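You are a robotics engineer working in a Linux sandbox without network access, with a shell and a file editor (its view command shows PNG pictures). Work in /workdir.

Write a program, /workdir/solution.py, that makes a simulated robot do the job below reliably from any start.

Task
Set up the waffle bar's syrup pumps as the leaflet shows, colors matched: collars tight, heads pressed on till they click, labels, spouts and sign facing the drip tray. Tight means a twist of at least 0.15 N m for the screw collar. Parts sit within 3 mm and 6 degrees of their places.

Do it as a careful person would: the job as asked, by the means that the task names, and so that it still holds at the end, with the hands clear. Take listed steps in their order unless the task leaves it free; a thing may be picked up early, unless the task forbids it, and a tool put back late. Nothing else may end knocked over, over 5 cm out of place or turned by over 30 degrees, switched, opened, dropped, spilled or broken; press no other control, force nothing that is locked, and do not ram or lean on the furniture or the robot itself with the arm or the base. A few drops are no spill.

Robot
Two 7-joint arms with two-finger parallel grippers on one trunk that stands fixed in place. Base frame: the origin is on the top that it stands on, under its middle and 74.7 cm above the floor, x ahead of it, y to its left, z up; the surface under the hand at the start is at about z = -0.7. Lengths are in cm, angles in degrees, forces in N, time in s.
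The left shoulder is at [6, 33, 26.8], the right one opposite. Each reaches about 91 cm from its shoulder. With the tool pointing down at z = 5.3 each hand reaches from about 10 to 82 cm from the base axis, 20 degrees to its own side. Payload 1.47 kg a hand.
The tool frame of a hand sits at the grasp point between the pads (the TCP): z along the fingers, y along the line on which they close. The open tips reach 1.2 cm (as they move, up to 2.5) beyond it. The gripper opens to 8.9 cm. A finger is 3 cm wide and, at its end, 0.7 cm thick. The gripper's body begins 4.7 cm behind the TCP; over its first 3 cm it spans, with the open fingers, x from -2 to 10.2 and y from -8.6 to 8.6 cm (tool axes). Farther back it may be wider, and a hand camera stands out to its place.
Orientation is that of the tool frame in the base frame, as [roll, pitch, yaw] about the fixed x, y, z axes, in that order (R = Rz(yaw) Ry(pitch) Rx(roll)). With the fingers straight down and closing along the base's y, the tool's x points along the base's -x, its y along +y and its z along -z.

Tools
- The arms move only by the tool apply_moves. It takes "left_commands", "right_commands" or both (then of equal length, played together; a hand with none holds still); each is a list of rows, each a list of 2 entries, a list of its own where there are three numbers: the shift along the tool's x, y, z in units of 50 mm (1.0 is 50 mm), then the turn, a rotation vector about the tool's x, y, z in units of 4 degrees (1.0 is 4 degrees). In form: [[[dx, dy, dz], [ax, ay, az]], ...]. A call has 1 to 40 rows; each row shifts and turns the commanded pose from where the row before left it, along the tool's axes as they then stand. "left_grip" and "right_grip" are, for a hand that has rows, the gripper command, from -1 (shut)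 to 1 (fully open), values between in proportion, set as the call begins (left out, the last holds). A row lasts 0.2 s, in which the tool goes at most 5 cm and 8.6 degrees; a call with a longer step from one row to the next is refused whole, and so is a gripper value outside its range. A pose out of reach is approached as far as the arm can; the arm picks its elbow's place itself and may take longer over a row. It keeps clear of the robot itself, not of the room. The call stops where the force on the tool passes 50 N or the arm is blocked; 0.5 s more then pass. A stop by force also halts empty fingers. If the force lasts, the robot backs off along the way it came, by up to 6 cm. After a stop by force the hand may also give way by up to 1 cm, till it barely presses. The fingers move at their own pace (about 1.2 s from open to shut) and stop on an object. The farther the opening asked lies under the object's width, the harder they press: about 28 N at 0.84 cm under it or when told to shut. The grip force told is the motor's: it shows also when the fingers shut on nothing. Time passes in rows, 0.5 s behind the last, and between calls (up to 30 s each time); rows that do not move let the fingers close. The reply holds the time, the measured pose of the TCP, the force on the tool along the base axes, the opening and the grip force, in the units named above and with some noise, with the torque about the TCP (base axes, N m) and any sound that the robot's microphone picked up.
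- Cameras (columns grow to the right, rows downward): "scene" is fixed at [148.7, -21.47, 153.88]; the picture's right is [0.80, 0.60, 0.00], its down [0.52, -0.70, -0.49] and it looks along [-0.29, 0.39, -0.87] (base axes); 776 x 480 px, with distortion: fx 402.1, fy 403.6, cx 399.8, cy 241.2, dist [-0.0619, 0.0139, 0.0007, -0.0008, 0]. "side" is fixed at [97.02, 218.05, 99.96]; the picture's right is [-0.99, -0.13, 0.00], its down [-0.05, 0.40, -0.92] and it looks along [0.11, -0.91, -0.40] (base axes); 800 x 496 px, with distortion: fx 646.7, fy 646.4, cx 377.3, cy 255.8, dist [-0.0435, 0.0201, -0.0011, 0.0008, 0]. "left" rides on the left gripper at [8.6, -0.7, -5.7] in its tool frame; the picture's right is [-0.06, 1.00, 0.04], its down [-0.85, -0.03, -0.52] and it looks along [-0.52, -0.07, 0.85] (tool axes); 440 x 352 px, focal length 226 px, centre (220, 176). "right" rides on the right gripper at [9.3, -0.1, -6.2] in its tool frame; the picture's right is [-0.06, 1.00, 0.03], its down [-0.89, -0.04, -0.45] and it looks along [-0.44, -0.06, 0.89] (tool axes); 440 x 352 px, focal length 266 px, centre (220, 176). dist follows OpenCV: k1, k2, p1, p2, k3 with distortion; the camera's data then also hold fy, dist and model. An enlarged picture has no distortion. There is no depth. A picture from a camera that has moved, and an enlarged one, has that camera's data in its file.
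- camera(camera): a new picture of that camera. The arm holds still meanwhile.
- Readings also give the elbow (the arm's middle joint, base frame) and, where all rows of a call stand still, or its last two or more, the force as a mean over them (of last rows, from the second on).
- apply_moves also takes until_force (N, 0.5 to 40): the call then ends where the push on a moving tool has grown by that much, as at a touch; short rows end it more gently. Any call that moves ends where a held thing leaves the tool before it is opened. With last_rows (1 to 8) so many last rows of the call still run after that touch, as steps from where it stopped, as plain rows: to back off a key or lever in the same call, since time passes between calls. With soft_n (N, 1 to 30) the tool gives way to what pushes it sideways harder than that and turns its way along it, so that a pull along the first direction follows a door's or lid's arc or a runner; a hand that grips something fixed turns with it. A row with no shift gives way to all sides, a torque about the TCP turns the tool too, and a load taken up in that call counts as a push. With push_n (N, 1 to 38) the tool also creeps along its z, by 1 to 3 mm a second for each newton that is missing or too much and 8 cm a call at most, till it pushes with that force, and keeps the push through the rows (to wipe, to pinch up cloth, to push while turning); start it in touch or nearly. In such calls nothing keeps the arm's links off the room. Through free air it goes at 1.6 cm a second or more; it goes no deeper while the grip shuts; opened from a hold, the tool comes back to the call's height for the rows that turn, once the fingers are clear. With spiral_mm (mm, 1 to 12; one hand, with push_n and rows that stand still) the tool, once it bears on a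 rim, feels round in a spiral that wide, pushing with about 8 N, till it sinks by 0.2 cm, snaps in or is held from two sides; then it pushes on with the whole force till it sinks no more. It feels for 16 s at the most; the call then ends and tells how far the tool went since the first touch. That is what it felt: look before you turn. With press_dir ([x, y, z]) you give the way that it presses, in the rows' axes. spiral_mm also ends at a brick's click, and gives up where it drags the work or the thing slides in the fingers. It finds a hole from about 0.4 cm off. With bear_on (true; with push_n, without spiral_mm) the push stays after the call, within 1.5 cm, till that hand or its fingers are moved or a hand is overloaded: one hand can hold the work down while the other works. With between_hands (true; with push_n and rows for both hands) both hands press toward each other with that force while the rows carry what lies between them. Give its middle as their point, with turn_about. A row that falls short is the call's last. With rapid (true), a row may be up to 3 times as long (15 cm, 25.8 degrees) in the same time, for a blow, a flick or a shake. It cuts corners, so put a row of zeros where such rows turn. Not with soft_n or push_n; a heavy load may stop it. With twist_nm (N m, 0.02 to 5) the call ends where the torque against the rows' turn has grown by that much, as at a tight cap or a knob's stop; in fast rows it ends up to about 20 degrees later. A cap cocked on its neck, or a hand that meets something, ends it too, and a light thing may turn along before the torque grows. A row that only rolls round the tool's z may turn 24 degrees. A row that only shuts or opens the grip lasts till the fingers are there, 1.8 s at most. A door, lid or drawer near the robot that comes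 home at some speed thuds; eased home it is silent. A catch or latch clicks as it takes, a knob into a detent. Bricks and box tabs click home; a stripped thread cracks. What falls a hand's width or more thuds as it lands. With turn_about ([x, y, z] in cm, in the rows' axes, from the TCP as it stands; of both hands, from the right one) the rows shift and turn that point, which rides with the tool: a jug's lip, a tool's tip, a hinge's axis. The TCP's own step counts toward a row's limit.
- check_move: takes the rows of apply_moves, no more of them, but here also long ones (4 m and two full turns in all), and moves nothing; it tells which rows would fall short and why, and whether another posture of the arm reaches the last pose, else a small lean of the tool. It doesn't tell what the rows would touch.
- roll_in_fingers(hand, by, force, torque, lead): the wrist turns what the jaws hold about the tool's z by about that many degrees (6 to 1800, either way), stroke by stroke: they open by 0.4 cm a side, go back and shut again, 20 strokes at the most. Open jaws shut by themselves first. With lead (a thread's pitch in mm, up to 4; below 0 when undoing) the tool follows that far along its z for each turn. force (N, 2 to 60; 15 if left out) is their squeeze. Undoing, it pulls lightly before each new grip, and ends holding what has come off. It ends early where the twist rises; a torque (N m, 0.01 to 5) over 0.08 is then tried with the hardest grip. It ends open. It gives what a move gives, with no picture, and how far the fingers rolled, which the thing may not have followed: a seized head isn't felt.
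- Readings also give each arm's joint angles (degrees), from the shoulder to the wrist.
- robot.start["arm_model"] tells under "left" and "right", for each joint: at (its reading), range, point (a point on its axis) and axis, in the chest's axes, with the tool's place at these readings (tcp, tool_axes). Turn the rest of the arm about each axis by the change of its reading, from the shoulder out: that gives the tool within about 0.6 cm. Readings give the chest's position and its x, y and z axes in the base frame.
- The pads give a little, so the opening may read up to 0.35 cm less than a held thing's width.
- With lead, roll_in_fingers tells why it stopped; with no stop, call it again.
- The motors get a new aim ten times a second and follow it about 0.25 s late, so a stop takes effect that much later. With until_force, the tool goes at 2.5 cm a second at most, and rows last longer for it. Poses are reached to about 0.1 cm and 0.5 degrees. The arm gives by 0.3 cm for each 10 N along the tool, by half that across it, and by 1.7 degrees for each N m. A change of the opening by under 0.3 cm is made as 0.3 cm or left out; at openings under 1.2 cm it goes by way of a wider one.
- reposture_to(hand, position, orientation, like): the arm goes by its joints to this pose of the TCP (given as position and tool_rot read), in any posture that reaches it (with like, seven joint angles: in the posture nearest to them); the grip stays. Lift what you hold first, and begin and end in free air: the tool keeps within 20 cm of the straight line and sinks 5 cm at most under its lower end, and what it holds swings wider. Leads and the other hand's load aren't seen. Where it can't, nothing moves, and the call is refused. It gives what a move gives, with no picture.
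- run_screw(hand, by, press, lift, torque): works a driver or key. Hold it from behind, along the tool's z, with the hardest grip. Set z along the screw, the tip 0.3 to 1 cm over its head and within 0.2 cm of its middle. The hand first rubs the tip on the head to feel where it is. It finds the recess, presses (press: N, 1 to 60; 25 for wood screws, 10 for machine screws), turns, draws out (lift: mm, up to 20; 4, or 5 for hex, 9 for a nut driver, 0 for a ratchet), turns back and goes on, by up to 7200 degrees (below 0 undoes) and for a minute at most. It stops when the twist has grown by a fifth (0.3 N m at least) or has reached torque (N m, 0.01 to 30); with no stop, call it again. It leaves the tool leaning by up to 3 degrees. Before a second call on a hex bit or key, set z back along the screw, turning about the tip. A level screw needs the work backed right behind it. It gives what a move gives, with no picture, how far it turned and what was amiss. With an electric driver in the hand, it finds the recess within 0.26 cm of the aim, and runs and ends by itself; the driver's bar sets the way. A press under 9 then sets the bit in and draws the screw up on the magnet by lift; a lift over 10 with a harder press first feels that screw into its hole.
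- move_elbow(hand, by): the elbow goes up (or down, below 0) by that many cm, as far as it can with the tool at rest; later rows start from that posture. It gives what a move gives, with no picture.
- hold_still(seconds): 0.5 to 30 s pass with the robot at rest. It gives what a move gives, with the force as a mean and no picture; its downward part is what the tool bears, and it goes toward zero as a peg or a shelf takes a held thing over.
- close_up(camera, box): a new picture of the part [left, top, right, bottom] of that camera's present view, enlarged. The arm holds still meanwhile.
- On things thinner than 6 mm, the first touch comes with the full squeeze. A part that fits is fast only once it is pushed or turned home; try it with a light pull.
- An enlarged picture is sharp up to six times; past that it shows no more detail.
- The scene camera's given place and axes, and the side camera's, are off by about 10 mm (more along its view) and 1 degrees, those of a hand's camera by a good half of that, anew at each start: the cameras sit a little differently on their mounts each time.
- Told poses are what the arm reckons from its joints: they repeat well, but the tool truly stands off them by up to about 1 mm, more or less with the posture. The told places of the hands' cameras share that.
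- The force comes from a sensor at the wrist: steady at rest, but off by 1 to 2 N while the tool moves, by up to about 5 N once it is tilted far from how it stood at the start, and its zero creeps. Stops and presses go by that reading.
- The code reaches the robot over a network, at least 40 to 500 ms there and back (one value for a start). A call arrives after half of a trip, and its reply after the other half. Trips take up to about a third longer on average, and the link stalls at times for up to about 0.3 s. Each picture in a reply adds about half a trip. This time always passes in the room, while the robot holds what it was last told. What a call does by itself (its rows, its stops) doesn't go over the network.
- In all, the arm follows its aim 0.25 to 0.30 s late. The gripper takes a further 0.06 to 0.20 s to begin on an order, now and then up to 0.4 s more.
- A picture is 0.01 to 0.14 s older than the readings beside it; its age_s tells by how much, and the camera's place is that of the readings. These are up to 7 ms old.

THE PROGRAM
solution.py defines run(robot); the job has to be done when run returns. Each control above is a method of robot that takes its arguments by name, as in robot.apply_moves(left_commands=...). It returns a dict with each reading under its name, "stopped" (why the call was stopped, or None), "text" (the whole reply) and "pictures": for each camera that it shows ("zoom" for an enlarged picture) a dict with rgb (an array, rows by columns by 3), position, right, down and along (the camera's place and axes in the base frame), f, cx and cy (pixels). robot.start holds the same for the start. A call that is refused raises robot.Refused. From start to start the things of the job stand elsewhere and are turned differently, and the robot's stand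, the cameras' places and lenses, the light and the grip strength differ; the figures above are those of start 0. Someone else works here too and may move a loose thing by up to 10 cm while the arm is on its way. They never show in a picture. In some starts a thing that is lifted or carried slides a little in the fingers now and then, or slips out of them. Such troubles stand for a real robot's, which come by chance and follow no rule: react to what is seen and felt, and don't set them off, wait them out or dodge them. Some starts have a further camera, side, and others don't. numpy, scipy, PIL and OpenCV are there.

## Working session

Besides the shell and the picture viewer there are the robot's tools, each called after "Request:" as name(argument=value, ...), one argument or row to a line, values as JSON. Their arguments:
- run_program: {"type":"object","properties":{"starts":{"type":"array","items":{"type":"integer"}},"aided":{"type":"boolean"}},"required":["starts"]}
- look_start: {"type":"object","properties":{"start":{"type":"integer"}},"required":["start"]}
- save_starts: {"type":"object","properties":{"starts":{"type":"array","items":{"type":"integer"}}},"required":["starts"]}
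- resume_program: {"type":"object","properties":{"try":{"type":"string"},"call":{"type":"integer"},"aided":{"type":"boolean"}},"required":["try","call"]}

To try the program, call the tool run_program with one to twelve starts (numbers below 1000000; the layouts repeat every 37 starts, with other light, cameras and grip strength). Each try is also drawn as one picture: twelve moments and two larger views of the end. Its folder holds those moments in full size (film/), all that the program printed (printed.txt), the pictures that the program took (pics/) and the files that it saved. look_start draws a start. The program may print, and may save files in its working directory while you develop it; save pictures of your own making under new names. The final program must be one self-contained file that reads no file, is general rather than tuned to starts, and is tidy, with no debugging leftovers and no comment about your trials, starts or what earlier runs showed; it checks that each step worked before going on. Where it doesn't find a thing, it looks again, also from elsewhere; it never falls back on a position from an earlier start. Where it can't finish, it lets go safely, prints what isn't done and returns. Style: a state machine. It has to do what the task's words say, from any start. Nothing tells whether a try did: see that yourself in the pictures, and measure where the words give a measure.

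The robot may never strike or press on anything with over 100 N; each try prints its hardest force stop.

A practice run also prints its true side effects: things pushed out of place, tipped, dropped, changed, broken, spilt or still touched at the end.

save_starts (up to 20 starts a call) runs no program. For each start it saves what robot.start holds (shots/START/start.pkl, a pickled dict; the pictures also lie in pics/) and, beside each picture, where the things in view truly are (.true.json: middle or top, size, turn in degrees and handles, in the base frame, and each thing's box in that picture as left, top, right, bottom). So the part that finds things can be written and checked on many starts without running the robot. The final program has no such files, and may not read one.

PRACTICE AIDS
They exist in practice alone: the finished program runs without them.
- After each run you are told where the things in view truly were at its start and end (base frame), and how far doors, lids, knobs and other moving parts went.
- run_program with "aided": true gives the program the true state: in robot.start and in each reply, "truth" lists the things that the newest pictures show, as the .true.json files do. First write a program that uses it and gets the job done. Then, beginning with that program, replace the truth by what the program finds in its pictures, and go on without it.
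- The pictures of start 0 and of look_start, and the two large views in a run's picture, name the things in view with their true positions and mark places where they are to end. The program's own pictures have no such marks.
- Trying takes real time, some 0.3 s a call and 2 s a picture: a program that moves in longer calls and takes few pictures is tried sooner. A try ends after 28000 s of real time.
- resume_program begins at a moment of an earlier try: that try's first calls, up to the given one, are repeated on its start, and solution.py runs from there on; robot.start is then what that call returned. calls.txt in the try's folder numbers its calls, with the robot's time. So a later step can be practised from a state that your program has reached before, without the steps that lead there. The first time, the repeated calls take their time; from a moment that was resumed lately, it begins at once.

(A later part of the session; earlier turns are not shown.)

```bash
cd /workdir && sed -n 420,700p src/p8_job.py
```

```text
            if len(place.failed) < 3:
                yield setting, None
            ways = [(plan_pick(self.arm, Thing(part.name, part.shape, lie), GRASPS[part.name], obstacles, [], setting)[0], lie)
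                    for lie in self.open_lies(part, obstacles)]
            yield from ((laying, ways), (passing, None), (laying, [(0, lie) for _, lie in ways]), (setting, None))

        for purpose, lies in purposes():
            grasps = GRASPS[part.name] + PASSES[part.name] * (purpose is not setting)
            for arm in (self.arm, self.other(self.arm)):
                cost, self.grasp, self.opening = plan_pick(arm, part, grasps, obstacles, place.failed, purpose)
                if cost < np.inf:
                    self.use(arm)
                    self.aside = plan_lie(arm, self.grasp, lies, obstacles)[1] if lies else None
                    return self.pick
        return self.nudge

    def nudge(self):
        """Drags a part that can't be grasped toward the open, with the shut fingertips on top of it."""
        arm, place, self.opening = self.arm, self.place, OPEN
        tool, way = plan_nudge(arm, place.part, self.obstacles(place.part), place.failed)
        place.tries += 1
        place.failed.append(tool)
        arm.grip(0)
        self.travel(shift(z=2) @ tool)
        if arm.line(shift(z=-0.6) @ tool, 0.1, until_force=3):
            arm.line(shift(*way) @ arm.aim, 0.3, until_force=10)
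            place.part.pose = shift(*0.7 * (arm.aim - tool)[:2, 3]) @ place.part.pose
        arm.line(shift(z=4) @ arm.aim, 1.0)
        return self.choose

    def pick(self):
        """Makes sure that the part is still there, grasps it and lifts it."""
        arm, part, grasp = self.arm, self.place.part, self.grasp
        arm.grip(max(self.opening, 5))
        hover = plan_hover(arm, part, grasp, self.obstacles(part))
        self.place.failed.append(part.pose @ grasp.pose)
        self.travel(part.pose @ hover)
        view, others = arm.shoot(surroundings(part, 2)), self.besides(part)
        pose, share = fit(part.shape, part.pose, [view], others, 0.6, (0.5, 0.5, 0.03, 0.5, 0.5, 3))
        _, before = fit(part.shape, part.pose, self.views, others, 0.2)
        least = (0.3 if part.name == "collar" else 0.6) * 0.85 ** self.place.tries * before
        if view.shows(sprinkle(part), others).mean() > 0.3 and (share < least or gap(pose, part.pose)[0] > 0.5):
            raise Trouble("the part is not where it was")
        if view.lens is self.views[0].lens:
            self.refine(part, self.views + [view])
        else:
            part.pose = pose
        self.lie, self.place.secured = part.pose, False
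        self.seize(hover)
        self.place.failed.pop()
        if arm.line(shift(z=3.5) @ arm.aim, 0.5, until_force=20):
            arm.line(shift(z=-gap(arm.pose, self.lie @ grasp.pose)[0]) @ arm.aim, 0.5, until_force=20)
            self.let_go()
            raise Trouble("the part is caught")
        if self.aside is None:
            return self.carry_over
        self.lie = self.aside
        return self.put_down

    def seize(self, hover):
        """Moves in on the part from a pose beside it and shuts the fingers on it."""
        arm, part, grasp = self.arm, self.place.part, self.grasp
        goal = part.pose @ grasp.pose
        arm.grip(self.opening)
        arm.line(part.pose @ hover)
        if arm.line(goal, 0.3, until_force=5):
            if gap(arm.pose, goal)[0] > 0.3:
                raise Trouble("the fingers met something")
            arm.line(arm.aim @ shift(z=-0.15))
        arm.grip(0)
        if abs(arm.width - grasp.width) > min(0.3, 0.6 * grasp.width):
            part.gone = arm.width < 0.4 * grasp.width
            self.ghosts += [part] * part.gone
            raise Trouble("the fingers did not get the part")
        arm.held, arm.held_width = part, arm.width
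        arm.hold = shift(*(inverse(arm.pose) @ goal)[:3, 3] * (1, 0, 1)) @ inverse(grasp.pose)
        arm.imprint = Imprint(part.shape, arm.hold, arm.shoot(surroundings(part, 1.5)))

    def carry_over(self):
        """Brings the part over its place and lines it up by the hand's camera."""
        arm, place, self.arm.heard = self.arm, self.place, ""
        for _ in range(4):
            cost, spin, opening = plan_place(arm, arm.hold, arm.held_width, place, self.obstacles())
            if cost == np.inf:
                return self.hand_over
            over = turn(spin * Z) @ shift(z=place.fitting.entry + 1.5)
            self.travel(place.seat @ over @ inverse(arm.hold))
            self.follow_caddy([arm.shoot()])
            if not self.review_hold():
                break
        self.goal, self.opening = place.seat @ turn(spin * Z), opening
        arm.line(shift(z=place.fitting.entry + 0.7) @ self.goal @ inverse(arm.hold), 0.3, until_force=5)
        return self.insert

    def hand_over(self):
        """Passes the part to the other hand, which takes it so that it can be set in."""
        giver, taker, part = self.arm, self.other(self.arm), self.place.part
        cost, pose, self.grasp = plan_meeting(giver, taker, giver.hold, giver.held_width, self.place, self.obstacles(arms=False))
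        if cost == np.inf:
            return self.put_down
        self.travel(pose @ inverse(giver.hold))
        self.review_hold()
        self.arm, self.opening, hover = taker, self.grasp.width + 1.4, self.grasp.pose @ shift(z=-7)
        taker.grip(OPEN)
        self.travel(part.pose @ hover)
        view = taker.shoot(surroundings(part, 2))
        part.pose, share = fit(part.shape, part.pose, [view], self.besides(part), 0.6, (0.2, 0.2, 0.05, 0.3, 0.3, 2), taker.pose)
        giver.rows([STILL], giver.aim)
        self.seize(hover)
        giver.held, self.lie = None, self.place.seat
        giver.grip(giver.width + 1.2)
        giver.line(giver.aim @ shift(z=-8), 1.0)
        self.use(taker)
        return self.carry_over

    def put_down(self):
        """Lays the held part on a free spot of the board, to be grasped anew."""
        arm, obstacles = self.arm, self.obstacles()
        tool, self.opening = self.lie @ inverse(arm.hold), arm.held_width + 1.2
        middle = carry(self.lie, arm.held.shape.middle)
        self.place.tries += 1
        self.place.failed.clear()
        spots, costs = self.open_spots(middle, obstacles)
        tools = [shift(*(spot - middle)[:2], 1 - arm.height(obstacles, tool)) @ tool for spot in spots]
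        costs += strain_up_to(CRUISE, arm, tools, obstacles) + [9 * ramp(arm.room(obstacles, each), 2, 1) for each in tools]
        self.travel(*(shift(z=CRUISE - 1) @ tools[i] for i in np.argsort(costs)[:5]))
        self.set_free()
        return self.choose

    def set_free(self):
        """Lowers the held part until it bears, and lets go."""
        self.arm.line(shift(z=-0.6 - self.arm.height(self.obstacles(), self.arm.aim)) @ self.arm.aim, 0.2, until_force=4)
        self.let_go()

    def let_go(self):
        """Opens the fingers and draws them back."""
        arm = self.arm
        arm.held = None
        arm.grip(max(self.opening, arm.width + 0.6))
        arm.line(arm.aim @ shift(z=-5), 1.0)

    def above_seat(self):
        return self.arm.held.pose[2, 3] - self.goal[2, 3]

    def insert(self):
        """Lowers the part into its place, feeling for the opening where it lands on the rim."""
        arm, place, snug = self.arm, self.place, self.place.fitting.snug
        arm.line(shift(z=-0.5) @ self.goal @ inverse(arm.hold), 0.12, until_force=4)
        if self.above_seat() > snug:
            felt = arm.rows([STILL] * 4, push_n=10, spiral_mm=4, press_dir=list(-arm.pose[2, :3]))
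            if self.above_seat() > snug + 0.4 * ("sank" in str(felt)) and "snap" not in arm.heard:
                raise Trouble("the part does not go in")
        pose = place.part.pose
        if place.name == "head":
            arm.bear_down(16)
            place.secured = "snap" in arm.heard
        self.let_go()
        place.part.pose = placed(self.goal, (*pose[:2, 3], self.goal[2, 3]))
        return self.check if place.secured else {"collar": self.tighten, "head": self.press}.get(place.name, self.check)

    def over_pump(self, tips, width):
        """The easiest pose with the tool straight down on the part's axis and its fingertips so high over the seat."""
        spot = shift(*self.place.part.pose[:2, 3], self.place.seat[2, 3] + tips + reach_of_tips(width))
        tools = [spot @ turn(spin * Z) @ DOWN for spin in ALL_ROUND]
        costs = strain(self.arm, tools, self.obstacles()) + 1.5 * (self.arm.chain.solve(tools)[0][:, 6] > -10)
        return tools[np.argmin(costs + [gap(tool, self.arm.aim)[1] / 180 for tool in tools])]

    def tighten(self):
        """Screws the collar down until the twist rises; one that came tight too soon is undone first."""
        arm, place = self.arm, self.place
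        tool, self.opening = self.over_pump(0.95, 3.73), 5.5
        arm.grip(self.opening)
        self.travel(shift(z=5) @ tool)
        if arm.line(tool, 0.4, until_force=5):
            raise Trouble("the fingers met something")
        for by in [-360] * place.secured + [540] * 3:
            reply = arm.call("roll_in_fingers", hand=arm.side, by=by, force=15, torque=TWIST if by > 0 else 3 * TWIST, lead=3 * np.sign(by))
            place.secured = by > 0 and "rose to the torque" in str(why_stopped(reply))
            if place.secured:
                break
        self.let_go()
        if not place.secured:
            raise Trouble("the collar does not come tight")
        return self.check

    def aim_spout(self):
        """Turns a head on its stem until its spout faces the tray."""
        arm, place, part = self.arm, self.place, self.place.part
        if place.misfit()[3] > 2:
            part.pose, self.opening = frame(part.pose[:3, 3], part.pose[:3, 0], Z), 5.0
            grasps = GRASPS["head"][:2]
            self.grasp = grasps[np.argmin(strain(arm, [part.pose @ grasp.pose for grasp in grasps], self.obstacles()))]
            hover = shift(z=5) @ self.grasp.pose
            self.travel(part.pose @ hover)
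            self.seize(hover)
            arm.held, part.pose = None, placed(place.seat, part.pose[:3, 3])
            arm.line(part.pose @ inverse(arm.hold), twist_nm=0.3)
            self.let_go()
        return self.press

    def press(self):
        """Presses on the head with the shut fingertips until it clicks."""
        arm, place, self.arm.heard = self.arm, self.place, ""
        tool = self.over_pump(2.1, 0)
        arm.grip(0)
        self.travel(shift(z=3) @ tool)
        if not arm.line(tool, 0.15, until_force=4):
            raise Trouble("the head is not on its stem")
        arm.bear_down(20 if place.secured else 41)
        arm.line(shift(z=5) @ tool, 1.0)
        place.secured = place.secured or "snap" in arm.heard or place.tries > 2
        if not place.secured:
            raise Trouble("the head does not click")
        return self.check

    def check(self):
        """Looks whether the part sits at its place."""
        place, part, views, wide = self.place, self.place.part, [], []
        while len(views) < 2:
            views.append(self.look_at(part, views, None if views else -self.caddy.pose[:3, 1]))
            wide.append(self.arm.shoot())
        self.follow_caddy(wide)
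        others = self.besides(part)
        score, part.pose = search(part.name, part.colour, views, others, self.board, (), [part.pose, placed(part.pose, place.seat[:3, 3])])[0]
        self.refine(part, views)
        marked, sure = marked_way(part, views, others) if part.name in MARKS else (part.pose, True)
        if score < POSSIBLE or not place.holds() or sure and gap(marked, part.pose)[1] > 45:
            raise Trouble("the part does not sit right")
        place.done = True
        return self.choose

    def inspect(self):
        """Looks once more whether all parts still sit at their places."""
        self.inspections += 1
        points, views = np.vstack([sprinkle(place.part)[::10] for place in self.places]), []
        for side in (-1, 0, 1):
            views.append(self.look(points, points, 28, views, self.caddy.pose[:3, :3] @ (side, -1, 1)))
        self.follow_caddy(views)
        for place in self.places:
            pose, share = fit(place.part.shape, place.part.pose, views, self.besides(place.part), 0.6, (0.2, 0.2, 0.2, 1, 1, 5))
            hidden = place.name in ("tray", "barrel")
            place.done = hidden or share > 0.15 and place.part.shape.stray(pose, place.part.pose) < 0.5
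        return self.finish if all(place.done for place in self.places) else self.choose

    def recover(self):
        """Gets clear after a setback."""
        if not self.places:
            return self.survey if self.setbacks < 4 else self.finish
        arm = self.arm
        if not arm.held and arm.room(self.obstacles(), arm.pose) < 1.2:
            self.let_go()
        if self.other(arm).held:
            self.use(self.other(arm))
            return self.put_down
        if not arm.held:
            return self.choose
        spot = self.caddy.middle[:2]
        if self.place.tries % 2 and self.place.tries < TRIES:
            self.follow_caddy(self.look_round(spot), [area_round(spot, 26)])
            return self.carry_over
        return self.put_down

    def finish(self):
        """Lets go of what is held and takes both hands out of the way."""
        for self.arm in (self.arm, self.other(self.arm)):
            if self.arm.held:
                self.set_free()
            self.park()


def run(robot):
    Job(robot).run()
```

```bash
cd /workdir && cat src/p1_base.py src/p3_arm.py src/p7_plan.py
```

```text
"""Set up the waffle bar's syrup pumps.

Lengths are in cm, angles in degrees, forces in N; a pose is a 4 x 4 matrix in the base frame.
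"""
import contextlib
import copy
import functools
import itertools

import cv2
import numpy as np
from scipy.spatial import ConvexHull, cKDTree
from scipy.spatial.transform import Rotation

X, Y, Z = np.eye(3)


class Trouble(Exception):
    """A step did not work out."""


class NoWay(Trouble):
    """An arm can't get to a pose."""


NOTHING = (np.inf, None, None)


def cheaper(one, other):
    """The better of two choices, each of which begins with its cost."""
    return other if other[0] < one[0] else one


# ------------------------------------------------------------------ poses

def unit(v):
    return v / np.maximum(np.linalg.norm(v, axis=-1, keepdims=True), 1e-9)


def shift(x=0.0, y=0.0, z=0.0):
    T = np.eye(4)
    T[:3, 3] = x, y, z
    return T


def turn(vector):
    """The pose turned by a rotation vector in degrees."""
    T = np.eye(4)
    T[:3, :3] = cv2.Rodrigues(np.radians(np.asarray(vector, float)))[0]
    return T


def frame(origin, x, z):
    """The pose with this origin and z axis whose x axis lies nearest to x."""
    T = shift(*origin)
    z = unit(np.asarray(z, float))
    y = unit(np.cross(z, x))
    T[:3, :3] = np.column_stack([np.cross(y, z), y, z])
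    return T


def placed(T, origin):
    """T's orientation at another origin."""
    T = T.copy()
    T[:3, 3] = origin
    return T


def inverse(T):
    return placed(placed(T, 0).T, -T[:3, 3] @ T[:3, :3])


def carry(T, points):
    return points @ T[:3, :3].T + T[:3, 3]


def turn_between(A, B):
    """The rotation vector from A to B in A's axes."""
    return Rotation.from_matrix(A[:3, :3].T @ B[:3, :3]).as_rotvec(degrees=True)


def gap(A, B):
    """Distance and angle between two poses."""
    return np.linalg.norm(A[:3, 3] - B[:3, 3]), np.linalg.norm(turn_between(A, B))


def angle(a, b):
    return np.degrees(np.arccos(np.clip(np.sum(unit(a) * unit(b), axis=-1), -1, 1)))


def blend(A, B, share):
    return placed(A @ turn(turn_between(A, B) * share), A[:3, 3] + (B[:3, 3] - A[:3, 3]) * share)


DOWN = frame((0, 0, 0), -X, -Z)


# ------------------------------------------------------------------ arms

SPINE, LINK_RADIUS, SHOULDER_RADIUS = [1, 3, 5, 6], 6.0, 5.3


class Chain:
    """An arm's kinematics, for many postures at once.

    The shoulder's housing stands out inward; with the first joint under the angle named shy it may brush something.
    """

    def __init__(self, model, chest, chest_axes):
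        axes = np.array(chest_axes)
        self.zero = np.array(model["at"])
        self.limits = np.array(model["range"])
        self.points = np.array(chest) + np.array(model["point"]) @ axes
        self.axes = unit(np.array(model["axis"]) @ axes)
        tool = np.array(model["tool_axes"]) @ axes
        self.tool = frame(np.array(chest) + np.array(model["tcp"]) @ axes, tool[0], tool[2])
        self.shy = 24.0

    def mind(self, thing):
        """Sets how far the shoulder can turn outward before its housing gets to a thing."""
        angles = np.arange(24, -91, -3)
        housings = self.points[0] + [turn(each * self.axes[0])[:3, 1] * -8.5 * np.sign(self.points[0, 1]) for each in angles]
        clear = cKDTree(carry(thing.pose, thing.shape.skin)).query(housings)[0] > LINK_RADIUS
        self.shy = float(angles[max(np.cumprod(clear).sum() - 1, 0)])

    def forward(self, joints):
        """Tool poses, and a point on each joint's axis with its direction."""
        R, p = np.tile(np.eye(3), (len(joints), 1, 1)), np.zeros((len(joints), 3))
        points, axes = [], []
        for k in range(7):
            points.append(R @ self.points[k] + p)
            axes.append(R @ self.axes[k])
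            R = R @ Rotation.from_rotvec(np.outer(joints[:, k] - self.zero[k], self.axes[k]), degrees=True).as_matrix()
            p = points[-1] - R @ self.points[k]
        T = np.tile(np.eye(4), (len(joints), 1, 1))
        T[:, :3, :3], T[:, :3, 3] = R, p
        return T @ self.tool, np.stack(points, 1), np.stack(axes, 1)

    def solve(self, goals):
        """Elbow-up postures for these tool poses, which of them get there, points along their links, and where the upper arm bulges."""
        goals = np.array(goals)
        out = goals[:, :3, 3] - 24.7 * goals[:, :3, 2] - self.points[0]
        rest = np.tile([0.0, 5, 0, 100, 0, 80, 0], (len(goals), 1))
        bearing = np.degrees(np.arctan2(out[:, 1], out[:, 0])) * self.axes[0, 2]
        rest[:, 0] = np.maximum(bearing, self.shy + 3)
        rest[:, 2] = bearing - rest[:, 0]
        springs = np.where(rest[:, 2:3] < 0, [0.8, 0, 0, 0, 0, 0, 0], [0.2, 0, 0.2, 0, 0.1, 0, 0])
        joints = rest.copy()
        T, _, axes = self.forward(joints)
        seen = np.einsum("nji,nj->ni", T[:, :3, :3], goals[:, :3, 0])
        joints[:, 6] = np.degrees(np.arctan2(seen[:, 1], seen[:, 0])) * np.sum(axes[:, 6] * T[:, :3, 2], 1)
        for step in range(30):
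            T, points, axes = self.forward(joints)
            twist = Rotation.from_matrix(goals[:, :3, :3] @ T[:, :3, :3].transpose(0, 2, 1)).as_rotvec()
            miss = np.hstack([goals[:, :3, 3] - T[:, :3, 3], 25 * twist])
            J = np.concatenate([np.cross(axes, T[:, None, :3, 3] - points), 25 * axes], 2)
            pull = np.radians(rest - joints) * springs * (step < 20)
            wanted = miss - np.einsum("nkd,nk->nd", J, pull)
            move = pull + (J @ np.linalg.solve(J.transpose(0, 2, 1) @ J + 4 * np.eye(6), wanted[..., None]))[..., 0]
            joints += np.degrees(move / np.maximum(1, np.abs(move).max(1, keepdims=True) / 0.35))
            joints[:, :6] = np.clip(joints[:, :6], self.limits[:6, 0] + 6, self.limits[:6, 1] - 6)
            joints[:, 3] = np.maximum(joints[:, 3], 36)
        joints[:, 6] = (joints[:, 6] + 180) % 360 - 180
        bulges = points[:, 1] - 7 * np.sign(self.points[0, 1]) * axes[:, 1] + 4 * unit(points[:, 2] - points[:, 1])
        return joints, np.linalg.norm(miss, axis=1) < 0.15, points[:, SPINE], bulges


# ------------------------------------------------------------------ planning

class Grasp:
    """A way to hold a part: the tool's pose in the part's frame, the width between the pads, and how poor a hold it is."""

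    def __init__(self, pose, width, cost):
        self.pose, self.width, self.cost = pose, width, cost


def pinches(tips, width, tilt=0, cost=0.0, spins=(0, 180), about=np.eye(4)):
    """Grasps that close along y with the fingertips at a point, come from above tilted toward x, and are spun about z."""
    tool = shift(*tips) @ turn(tilt * Y) @ DOWN @ shift(z=-reach_of_tips(width))
    return [Grasp(turn(spin * Z) @ about @ tool @ turn(flip * Z), width, cost) for spin in spins for flip in (0, 180)]


def tilted_pinches(middle, width, depths, tilts, spins, about=np.eye(4)):
    """Pinches round a point at several tilts and depths; the deep ones along the part's axis are the best."""
    return [grasp for tilt in tilts for k, depth in enumerate(depths)
            for grasp in pinches(middle - depth * turn(tilt * Y)[:3, 2], width, tilt,
                                 min(abs(tilt), 180 - abs(tilt)) / 15 + 0.7 * k, spins, about)]


def shaft_pinches(start, width, tilts, depths, cost):
    """Pinches on a shaft from some height up; those in which the camera would see it end on are poor."""
    return [Grasp(grasp.pose, width, cost + 0.8 * k + 1.5 * (grasp.pose[2, 0] > 0.5))
            for tilt in tilts for k, depth in enumerate(depths if tilt else [0])
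            for grasp in pinches((-depth, 0, start + 1.35 * np.sin(np.radians(tilt))), width, tilt, spins=ALL_ROUND)]


ALL_ROUND, SQUARE = range(0, 360, 15), range(0, 360, 90)
ACROSS = turn(90 * Z)
GRASPS = {
    "tray": [g for x in (0, 1, -1, 2, -2, 3.5, -3.5) for g in pinches((x, 2.56, 0.95), 0.29, cost=abs(x))],
    "grate": [g for x in (0, 1, -1, 2, -2, 3, -3, 4.5, -4.5) for g in pinches((x, 0, 0.7), 5.4, cost=abs(x) / 2, spins=[0])],
    "crock": tilted_pinches(5.4 * Z, 5.4, (1.0, 0.3), (0, 15, 30, 45, 60), SQUARE),
    "barrel": shaft_pinches(7.25, 1.4, (0, 20, 35, 45, 55, 65, 75), (0.6, 0.35, 0.1), 0.0)
              + shaft_pinches(8.95, 0.73, (0, 50, 70), (0.7, 0.35), 3.0),
    "collar": tilted_pinches(0.8 * Z, 3.73, (0.45, 0.2), (0, 20, 45, 70), ALL_ROUND)
              + [g for x in (0.5, 0.9) for g in pinches((x, 0, 0.35), 3.73, cost=2 * x, spins=ALL_ROUND)],
    "head": tilted_pinches(1.95 * Z, 2.78, (1.0, 0.5, 0.2), (0, 20, -20, 45, -45, 70), [0], ACROSS)
            + [g for side in (20, -20) for g in pinches(0.95 * Z, 2.78, cost=1.5, spins=[90 + side])]
            + [g for x in (0.7, -0.7) for g in pinches((x, 0, 0.95), 2.78, cost=2, spins=(70, 90, 110))],
    "sign": tilted_pinches(8.5 * Z, 0.8, (1.8, 0.8), (0, 20, 45), (0, 180))
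            + tilted_pinches(7.5 * Z, 5.6, (-0.3, -0.8, -1.1), (45, 60), (0, 180), ACROSS),
}
PASSES = {
    "tray": [g for x in (5, -5, 7, -7) for g in pinches((x, 0, 0.4), 5.4, cost=abs(x), spins=[0]) + pinches((x, 0, 1.2), 5.4, 180, abs(x), [0])],
    "grate": [g for x in (3, -3, 6, -6) for g in pinches((x, 0, 0.4), 5.4, cost=abs(x), spins=[0]) + pinches((x, 0, 1.1), 5.4, 180, abs(x), [0])],
    "crock": [g for z, width in ((1.8, 5.4), (3.6, 5.4), (5.4, 5.4), (9.2, 2.8))
              for g in tilted_pinches(z * Z, width, (1.0, 0.3), range(0, 181, 15), SQUARE)],
    "barrel": tilted_pinches(4.6 * Z, 1.6, (0.5, 0.2), (90, 110, 135), ALL_ROUND)
              + [g for z, width in ((3.8, 1.6), (3.0, 1.6), (9.2, 1.4), (10.7, 0.73), (0.9, 0.6))
                 for g in tilted_pinches(z * Z, width, (0.45, 0.12), [82], ALL_ROUND)],
    "collar": tilted_pinches(0.8 * Z, 3.73, (0.4, 0.1), (90, 110, 135, 160, 180), ALL_ROUND)
              + tilted_pinches(0.78 * Y, 1.56, (0.6, -0.7), ALL_ROUND, [0], turn(90 * X)),
    "head": tilted_pinches(0.6 * Z, 1.85, (0.5, 0.1), (160, 180), ALL_ROUND)
            + tilted_pinches(-0.2 * Z, 1.85, (0.6, 0.3), (90, 115, 140), ALL_ROUND)
            + tilted_pinches(-0.6 * Z, 1.85, (0.4, 0.15), (74, 82), ALL_ROUND)
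            + tilted_pinches(1.22 * Y, 2.45, (0.7, 0.3, -0.1), ALL_ROUND, [0], turn(90 * X))
            + tilted_pinches(1.96 * Z - 3.6 * X, 0.66, (0.7, 0.25), (0, 30, 150, 180), [0], ACROSS),
    "sign": tilted_pinches(1.5 * Z, 0.8, (1.8, 0.8), (180, 160, 135), (0, 180))
            + [g for z in (0.5, 2.5, 5, 7.5, 9.5) for g in tilted_pinches(z * Z, 5.6, (0.2, -0.1), (80, 90, 100), (0, 180), ACROSS)],
}
MEETING = shift(48, 0, 40)


def sprinkle(thing):
    """A few points all over a thing."""
    return carry(thing.pose, thing.shape.skin[::len(thing.shape.skin) // 50])


def strain(arm, poses, obstacles):
    """How awkward these tool poses are for an arm: endless where it can't take them."""
    joints, reached, spines, bulges = arm.chain.solve(poses)
    room = obstacles.link_room(spines)
    lean = angle(np.array(poses)[:, :3, 2], -Z)
    cost = ((lean / 45) ** 2 + 3 * ramp(joints[:, 0] - arm.chain.shy, 0, -10) + 10 * ramp(obstacles.tree.query(bulges)[0], 6.6, 4.6)
            + 2 * ramp(np.abs(joints[:, 6]), 140, 170) + 2 * ramp(joints[:, 3], 55, 36)
            + 2 * ramp(joints[:, 3], 160, 175) + 3 * ramp(room, 4, 0) + 2 * ramp(np.abs(joints[:, 4]), 70, 140))
    return np.where(reached & (room > 0) & (np.abs(joints[:, 6]) < 168) & (np.abs(joints[:, 5]) > 12), cost, np.inf)


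def strain_up_to(rise, arm, poses, obstacles):
    """The worst strain of these poses, of those so far over them, and of those drawn back from there."""
    raised = [shift(z=rise) @ pose for pose in poses]
    return strain(arm, poses + raised + [shift(z=-3) @ pose @ shift(z=-6) for pose in raised], obstacles).reshape(3, -1).max(0)


def squeeze(obstacles, pose, width, way):
    """How tight a fit it is all along the way to open round something of this width, and how wide to open."""
    best = (np.inf, width + 1)
    if obstacles.headroom(hand(width), pose) > 0.15:
        for play, cost in ((2.2, 0.0), (1.4, 0.4), (0.7, 1.5)):
            if cost < best[0] and obstacles.headroom(hand(width + play), pose) > 0.1:
                room = min([obstacles.room(hand(width), pose)] + [obstacles.room(hand(width + play), step @ pose) for step in way])
                best = min(best, (cost + 3 * ramp(room, 0.6, 0.0) if room > 0 else np.inf, width + play))
    return best


def back_along(pose):
    return [shift(*-distance * pose[:3, 2]) for distance in (0, 1.5, 3.5)]


def plan_place(arm, hold, width, place, obstacles):
    """The cost, the part's spin and the opening of the best way to set a held part at its place."""
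    fitting, best = place.fitting, NOTHING
    tools = [place.seat @ shift(z=fitting.drop) @ turn(spin * Z) @ inverse(hold) for spin in fitting.spins]
    if angle(tools[0][:3, 2], -Z) < 88:
        costs = strain_up_to(fitting.entry + 6, arm, tools, obstacles)
        for i in np.argsort(costs):
            if costs[i] < best[0]:
                tight, opening = squeeze(obstacles, tools[i], width, back_along(tools[i]))
                best = cheaper(best, (costs[i] + tight, fitting.spins[i], opening))
    return best


def plan_lie(arm, grasp, lies, obstacles):
    """The cost and the pose of the best way to lay a held part down; each of the lies is a cost and a pose."""
    tools = [lie @ grasp.pose for _, lie in lies]
    costs = strain_up_to(CRUISE, arm, tools, obstacles) + [cost for cost, _ in lies]
    costs[[obstacles.headroom(hand(grasp.width + 1.2), tool) < -0.15 for tool in tools]] = np.inf
    return costs.min(), lies[costs.argmin()][1]


def plan_meeting(giver, taker, hold, width, place, obstacles):
    """The cost, the part's pose and the taker's grasp of a way to hand a part over so that it can be set at its place."""
    givers = Obstacles(np.eye(4), [Thing("hand", hand(width + play, whole), inverse(hold)) for play, whole in ((0, False), (1.2, True))])
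    takes = (take for take in sorted(GRASPS[place.name], key=lambda grasp: grasp.cost)
             if angle(take.pose[:3, 2], hold[2, :3]) > 72
             and all(givers.room(hand(take.width + play), take.pose) > 0.2 for play in (0, 1.4)))
    turns = [turn(yaw * Z) @ frame((0, 0, 0), X, taker.outward * Y) @ turn((spin + 7) * Z) for yaw in (-25, 0, 25) for spin in range(0, 360, 30)]
    for take in itertools.islice(takes, 4):
        rest = take.cost + plan_place(taker, inverse(take.pose), take.width, place, obstacles)[0]
        if rest < np.inf:
            poses = [MEETING @ each @ inverse(frame(take.pose[:3, 3], hold[1, :3] + 0.1 * hold[0, :3], hold[2, :3] - take.pose[:3, 2])) for each in turns]
            costs = (strain(giver, [pose @ inverse(hold) for pose in poses], obstacles)
                     + strain(taker, [pose @ take.pose for pose in poses], obstacles))
            if costs.min() < np.inf:
                return rest + costs.min() / 10, poses[costs.argmin()], take
    return NOTHING


def plan_pick(arm, part, grasps, obstacles, failed, then):
    """The cost, the grasp and the opening of the best way to pick up a part, unlike the tool poses that failed.

    then(arm, grasp) tells what the rest costs.
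    """
    grasps = [grasp for grasp in grasps if angle((part.pose @ grasp.pose)[:3, 2], -Z) < 66
              and obstacles.headroom(hand(grasp.width), part.pose @ grasp.pose) > 0.15]
    tools, picks, best = [part.pose @ grasp.pose for grasp in grasps], [], NOTHING
    if not grasps:
        return best
    costs = strain_up_to(CRUISE, arm, tools, obstacles)
    costs += [grasp.cost + abs(angle(tool[:3, 1], Z) - 90) / 15 for grasp, tool in zip(grasps, tools)]
    costs += [3 * sum(gap(tool, miss)[0] < 1 and abs(tool[:3, 1] @ miss[:3, 1]) > 0.9 for miss in failed) for tool in tools]
    for i in np.argsort(costs)[:np.isfinite(costs).sum()]:
        if len(picks) < 24:
            tight, opening = squeeze(obstacles, tools[i], grasps[i].width, back_along(tools[i]) + [shift(z=2), shift(z=5)])
            picks += [(costs[i] + tight, grasps[i], opening)] * bool(tight < np.inf)
    for cost, grasp, opening in sorted(picks, key=lambda pick: pick[0]):
        if cost < best[0]:
            best = cheaper(best, (cost + then(arm, grasp), grasp, opening))
    return best


def plan_hover(arm, part, grasp, obstacles):
    """The nearest pose behind a grasp, in the part's frame, down to which the hand can come past the part and other things."""
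    behind = min(carry(inverse(grasp.pose), part.shape.corners)[:, 2].min(), 0)
    hovers = [grasp.pose @ shift(z=behind - back) for back in (4, 6, 8)]
    return max(hovers, key=lambda hover: min(0.3, *(arm.room(obstacles, shift(z=up) @ part.pose @ hover) for up in (0, 3))))


def plan_nudge(arm, part, obstacles, failed):
    """A tool pose with the shut fingertips on top of a part, and the way along which to drag it clear of other things."""
    tops = sorted(sprinkle(part), key=lambda point: 0.2 * np.linalg.norm(point - part.middle) - point[2])[:12:2]
    touches = [Grasp(inverse(part.pose) @ shift(*top) @ touch.pose, 0, touch.cost + rank / 2)
               for rank, top in enumerate(tops) for touch in tilted_pinches(0 * Z, 0, [0], (0, 25), range(0, 360, 30))]
    touch = plan_pick(arm, part, touches, obstacles, failed, lambda *_: 0)[1]
    if not touch:
        raise Trouble("there is no way to get at the part")
    tool = part.pose @ touch.pose

    def freedom(way):
        steps = [shift(*way * share) for share in (0.3, 0.6, 1)]
        return (sum(obstacles.room(part.shape, step @ part.pose) + obstacles.room(hand(0), step @ tool, 1.0)
                    + BOARD.distance(carry(inverse(obstacles.board) @ step, sprinkle(part))).min(initial=2) for step in steps)
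                - np.linalg.norm(part.middle + way - MEETING[:3, 3]) / 4)

    return tool, max((4 * turn(bearing * Z)[:3, 0] for bearing in ALL_ROUND), key=freedom)


def eye_at(target, bearing, height, distance):
    """A camera that looks at a target along a bearing, from so many degrees above it."""
    return shift(*target) @ turn(bearing * Z) @ turn((height - 90) * Y) @ frame(distance * Z, Y, -Z)


def plan_looks(arm, points, distance, obstacles, screens, earlier, front):
    """Tool poses from which the camera sees these points past the screens, and from another side than in the earlier views."""
    target = (points.min(0) + points.max(0)) / 2
    eyes = [eye_at(target, bearing, height, distance + more)
            for bearing in range(0, 360, 20) for height in (42, 54, 66, 80) for more in (0, 3, 9)]
    tools = [arm.facing(eye) for eye in eyes]
    places = np.array(eyes)[:, :3, 3] - target
    costs = 0.5 * strain(arm, tools, obstacles) + np.linalg.norm(places, axis=1) / 7 + 1.5 * ramp(angle(places, Z), 45, 10)
    costs += [gap(arm.aim, tool)[1] / 150 for tool in tools]
    costs += sum(5 * ramp(angle(places, view.pose[:3, 3] - target), 65, 0) for view in earlier)
    if front is not None:
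        costs += angle(places, front) / 12
    best = [(np.inf, None)] * 4
    for i in np.argsort(costs):
        if costs[i] < best[-1][0] and arm.height(obstacles, tools[i]) > CRUISE and arm.room(obstacles, tools[i]) > 1.9:
            hidden = 1 - in_sight(points, eyes[i][:3, 3], screens, 0.0).mean()
            best = sorted(best + [(costs[i] + 6 * hidden, tools[i])], key=lambda way: way[0])[:-1]
    return [tool for _, tool in best if tool is not None]
```

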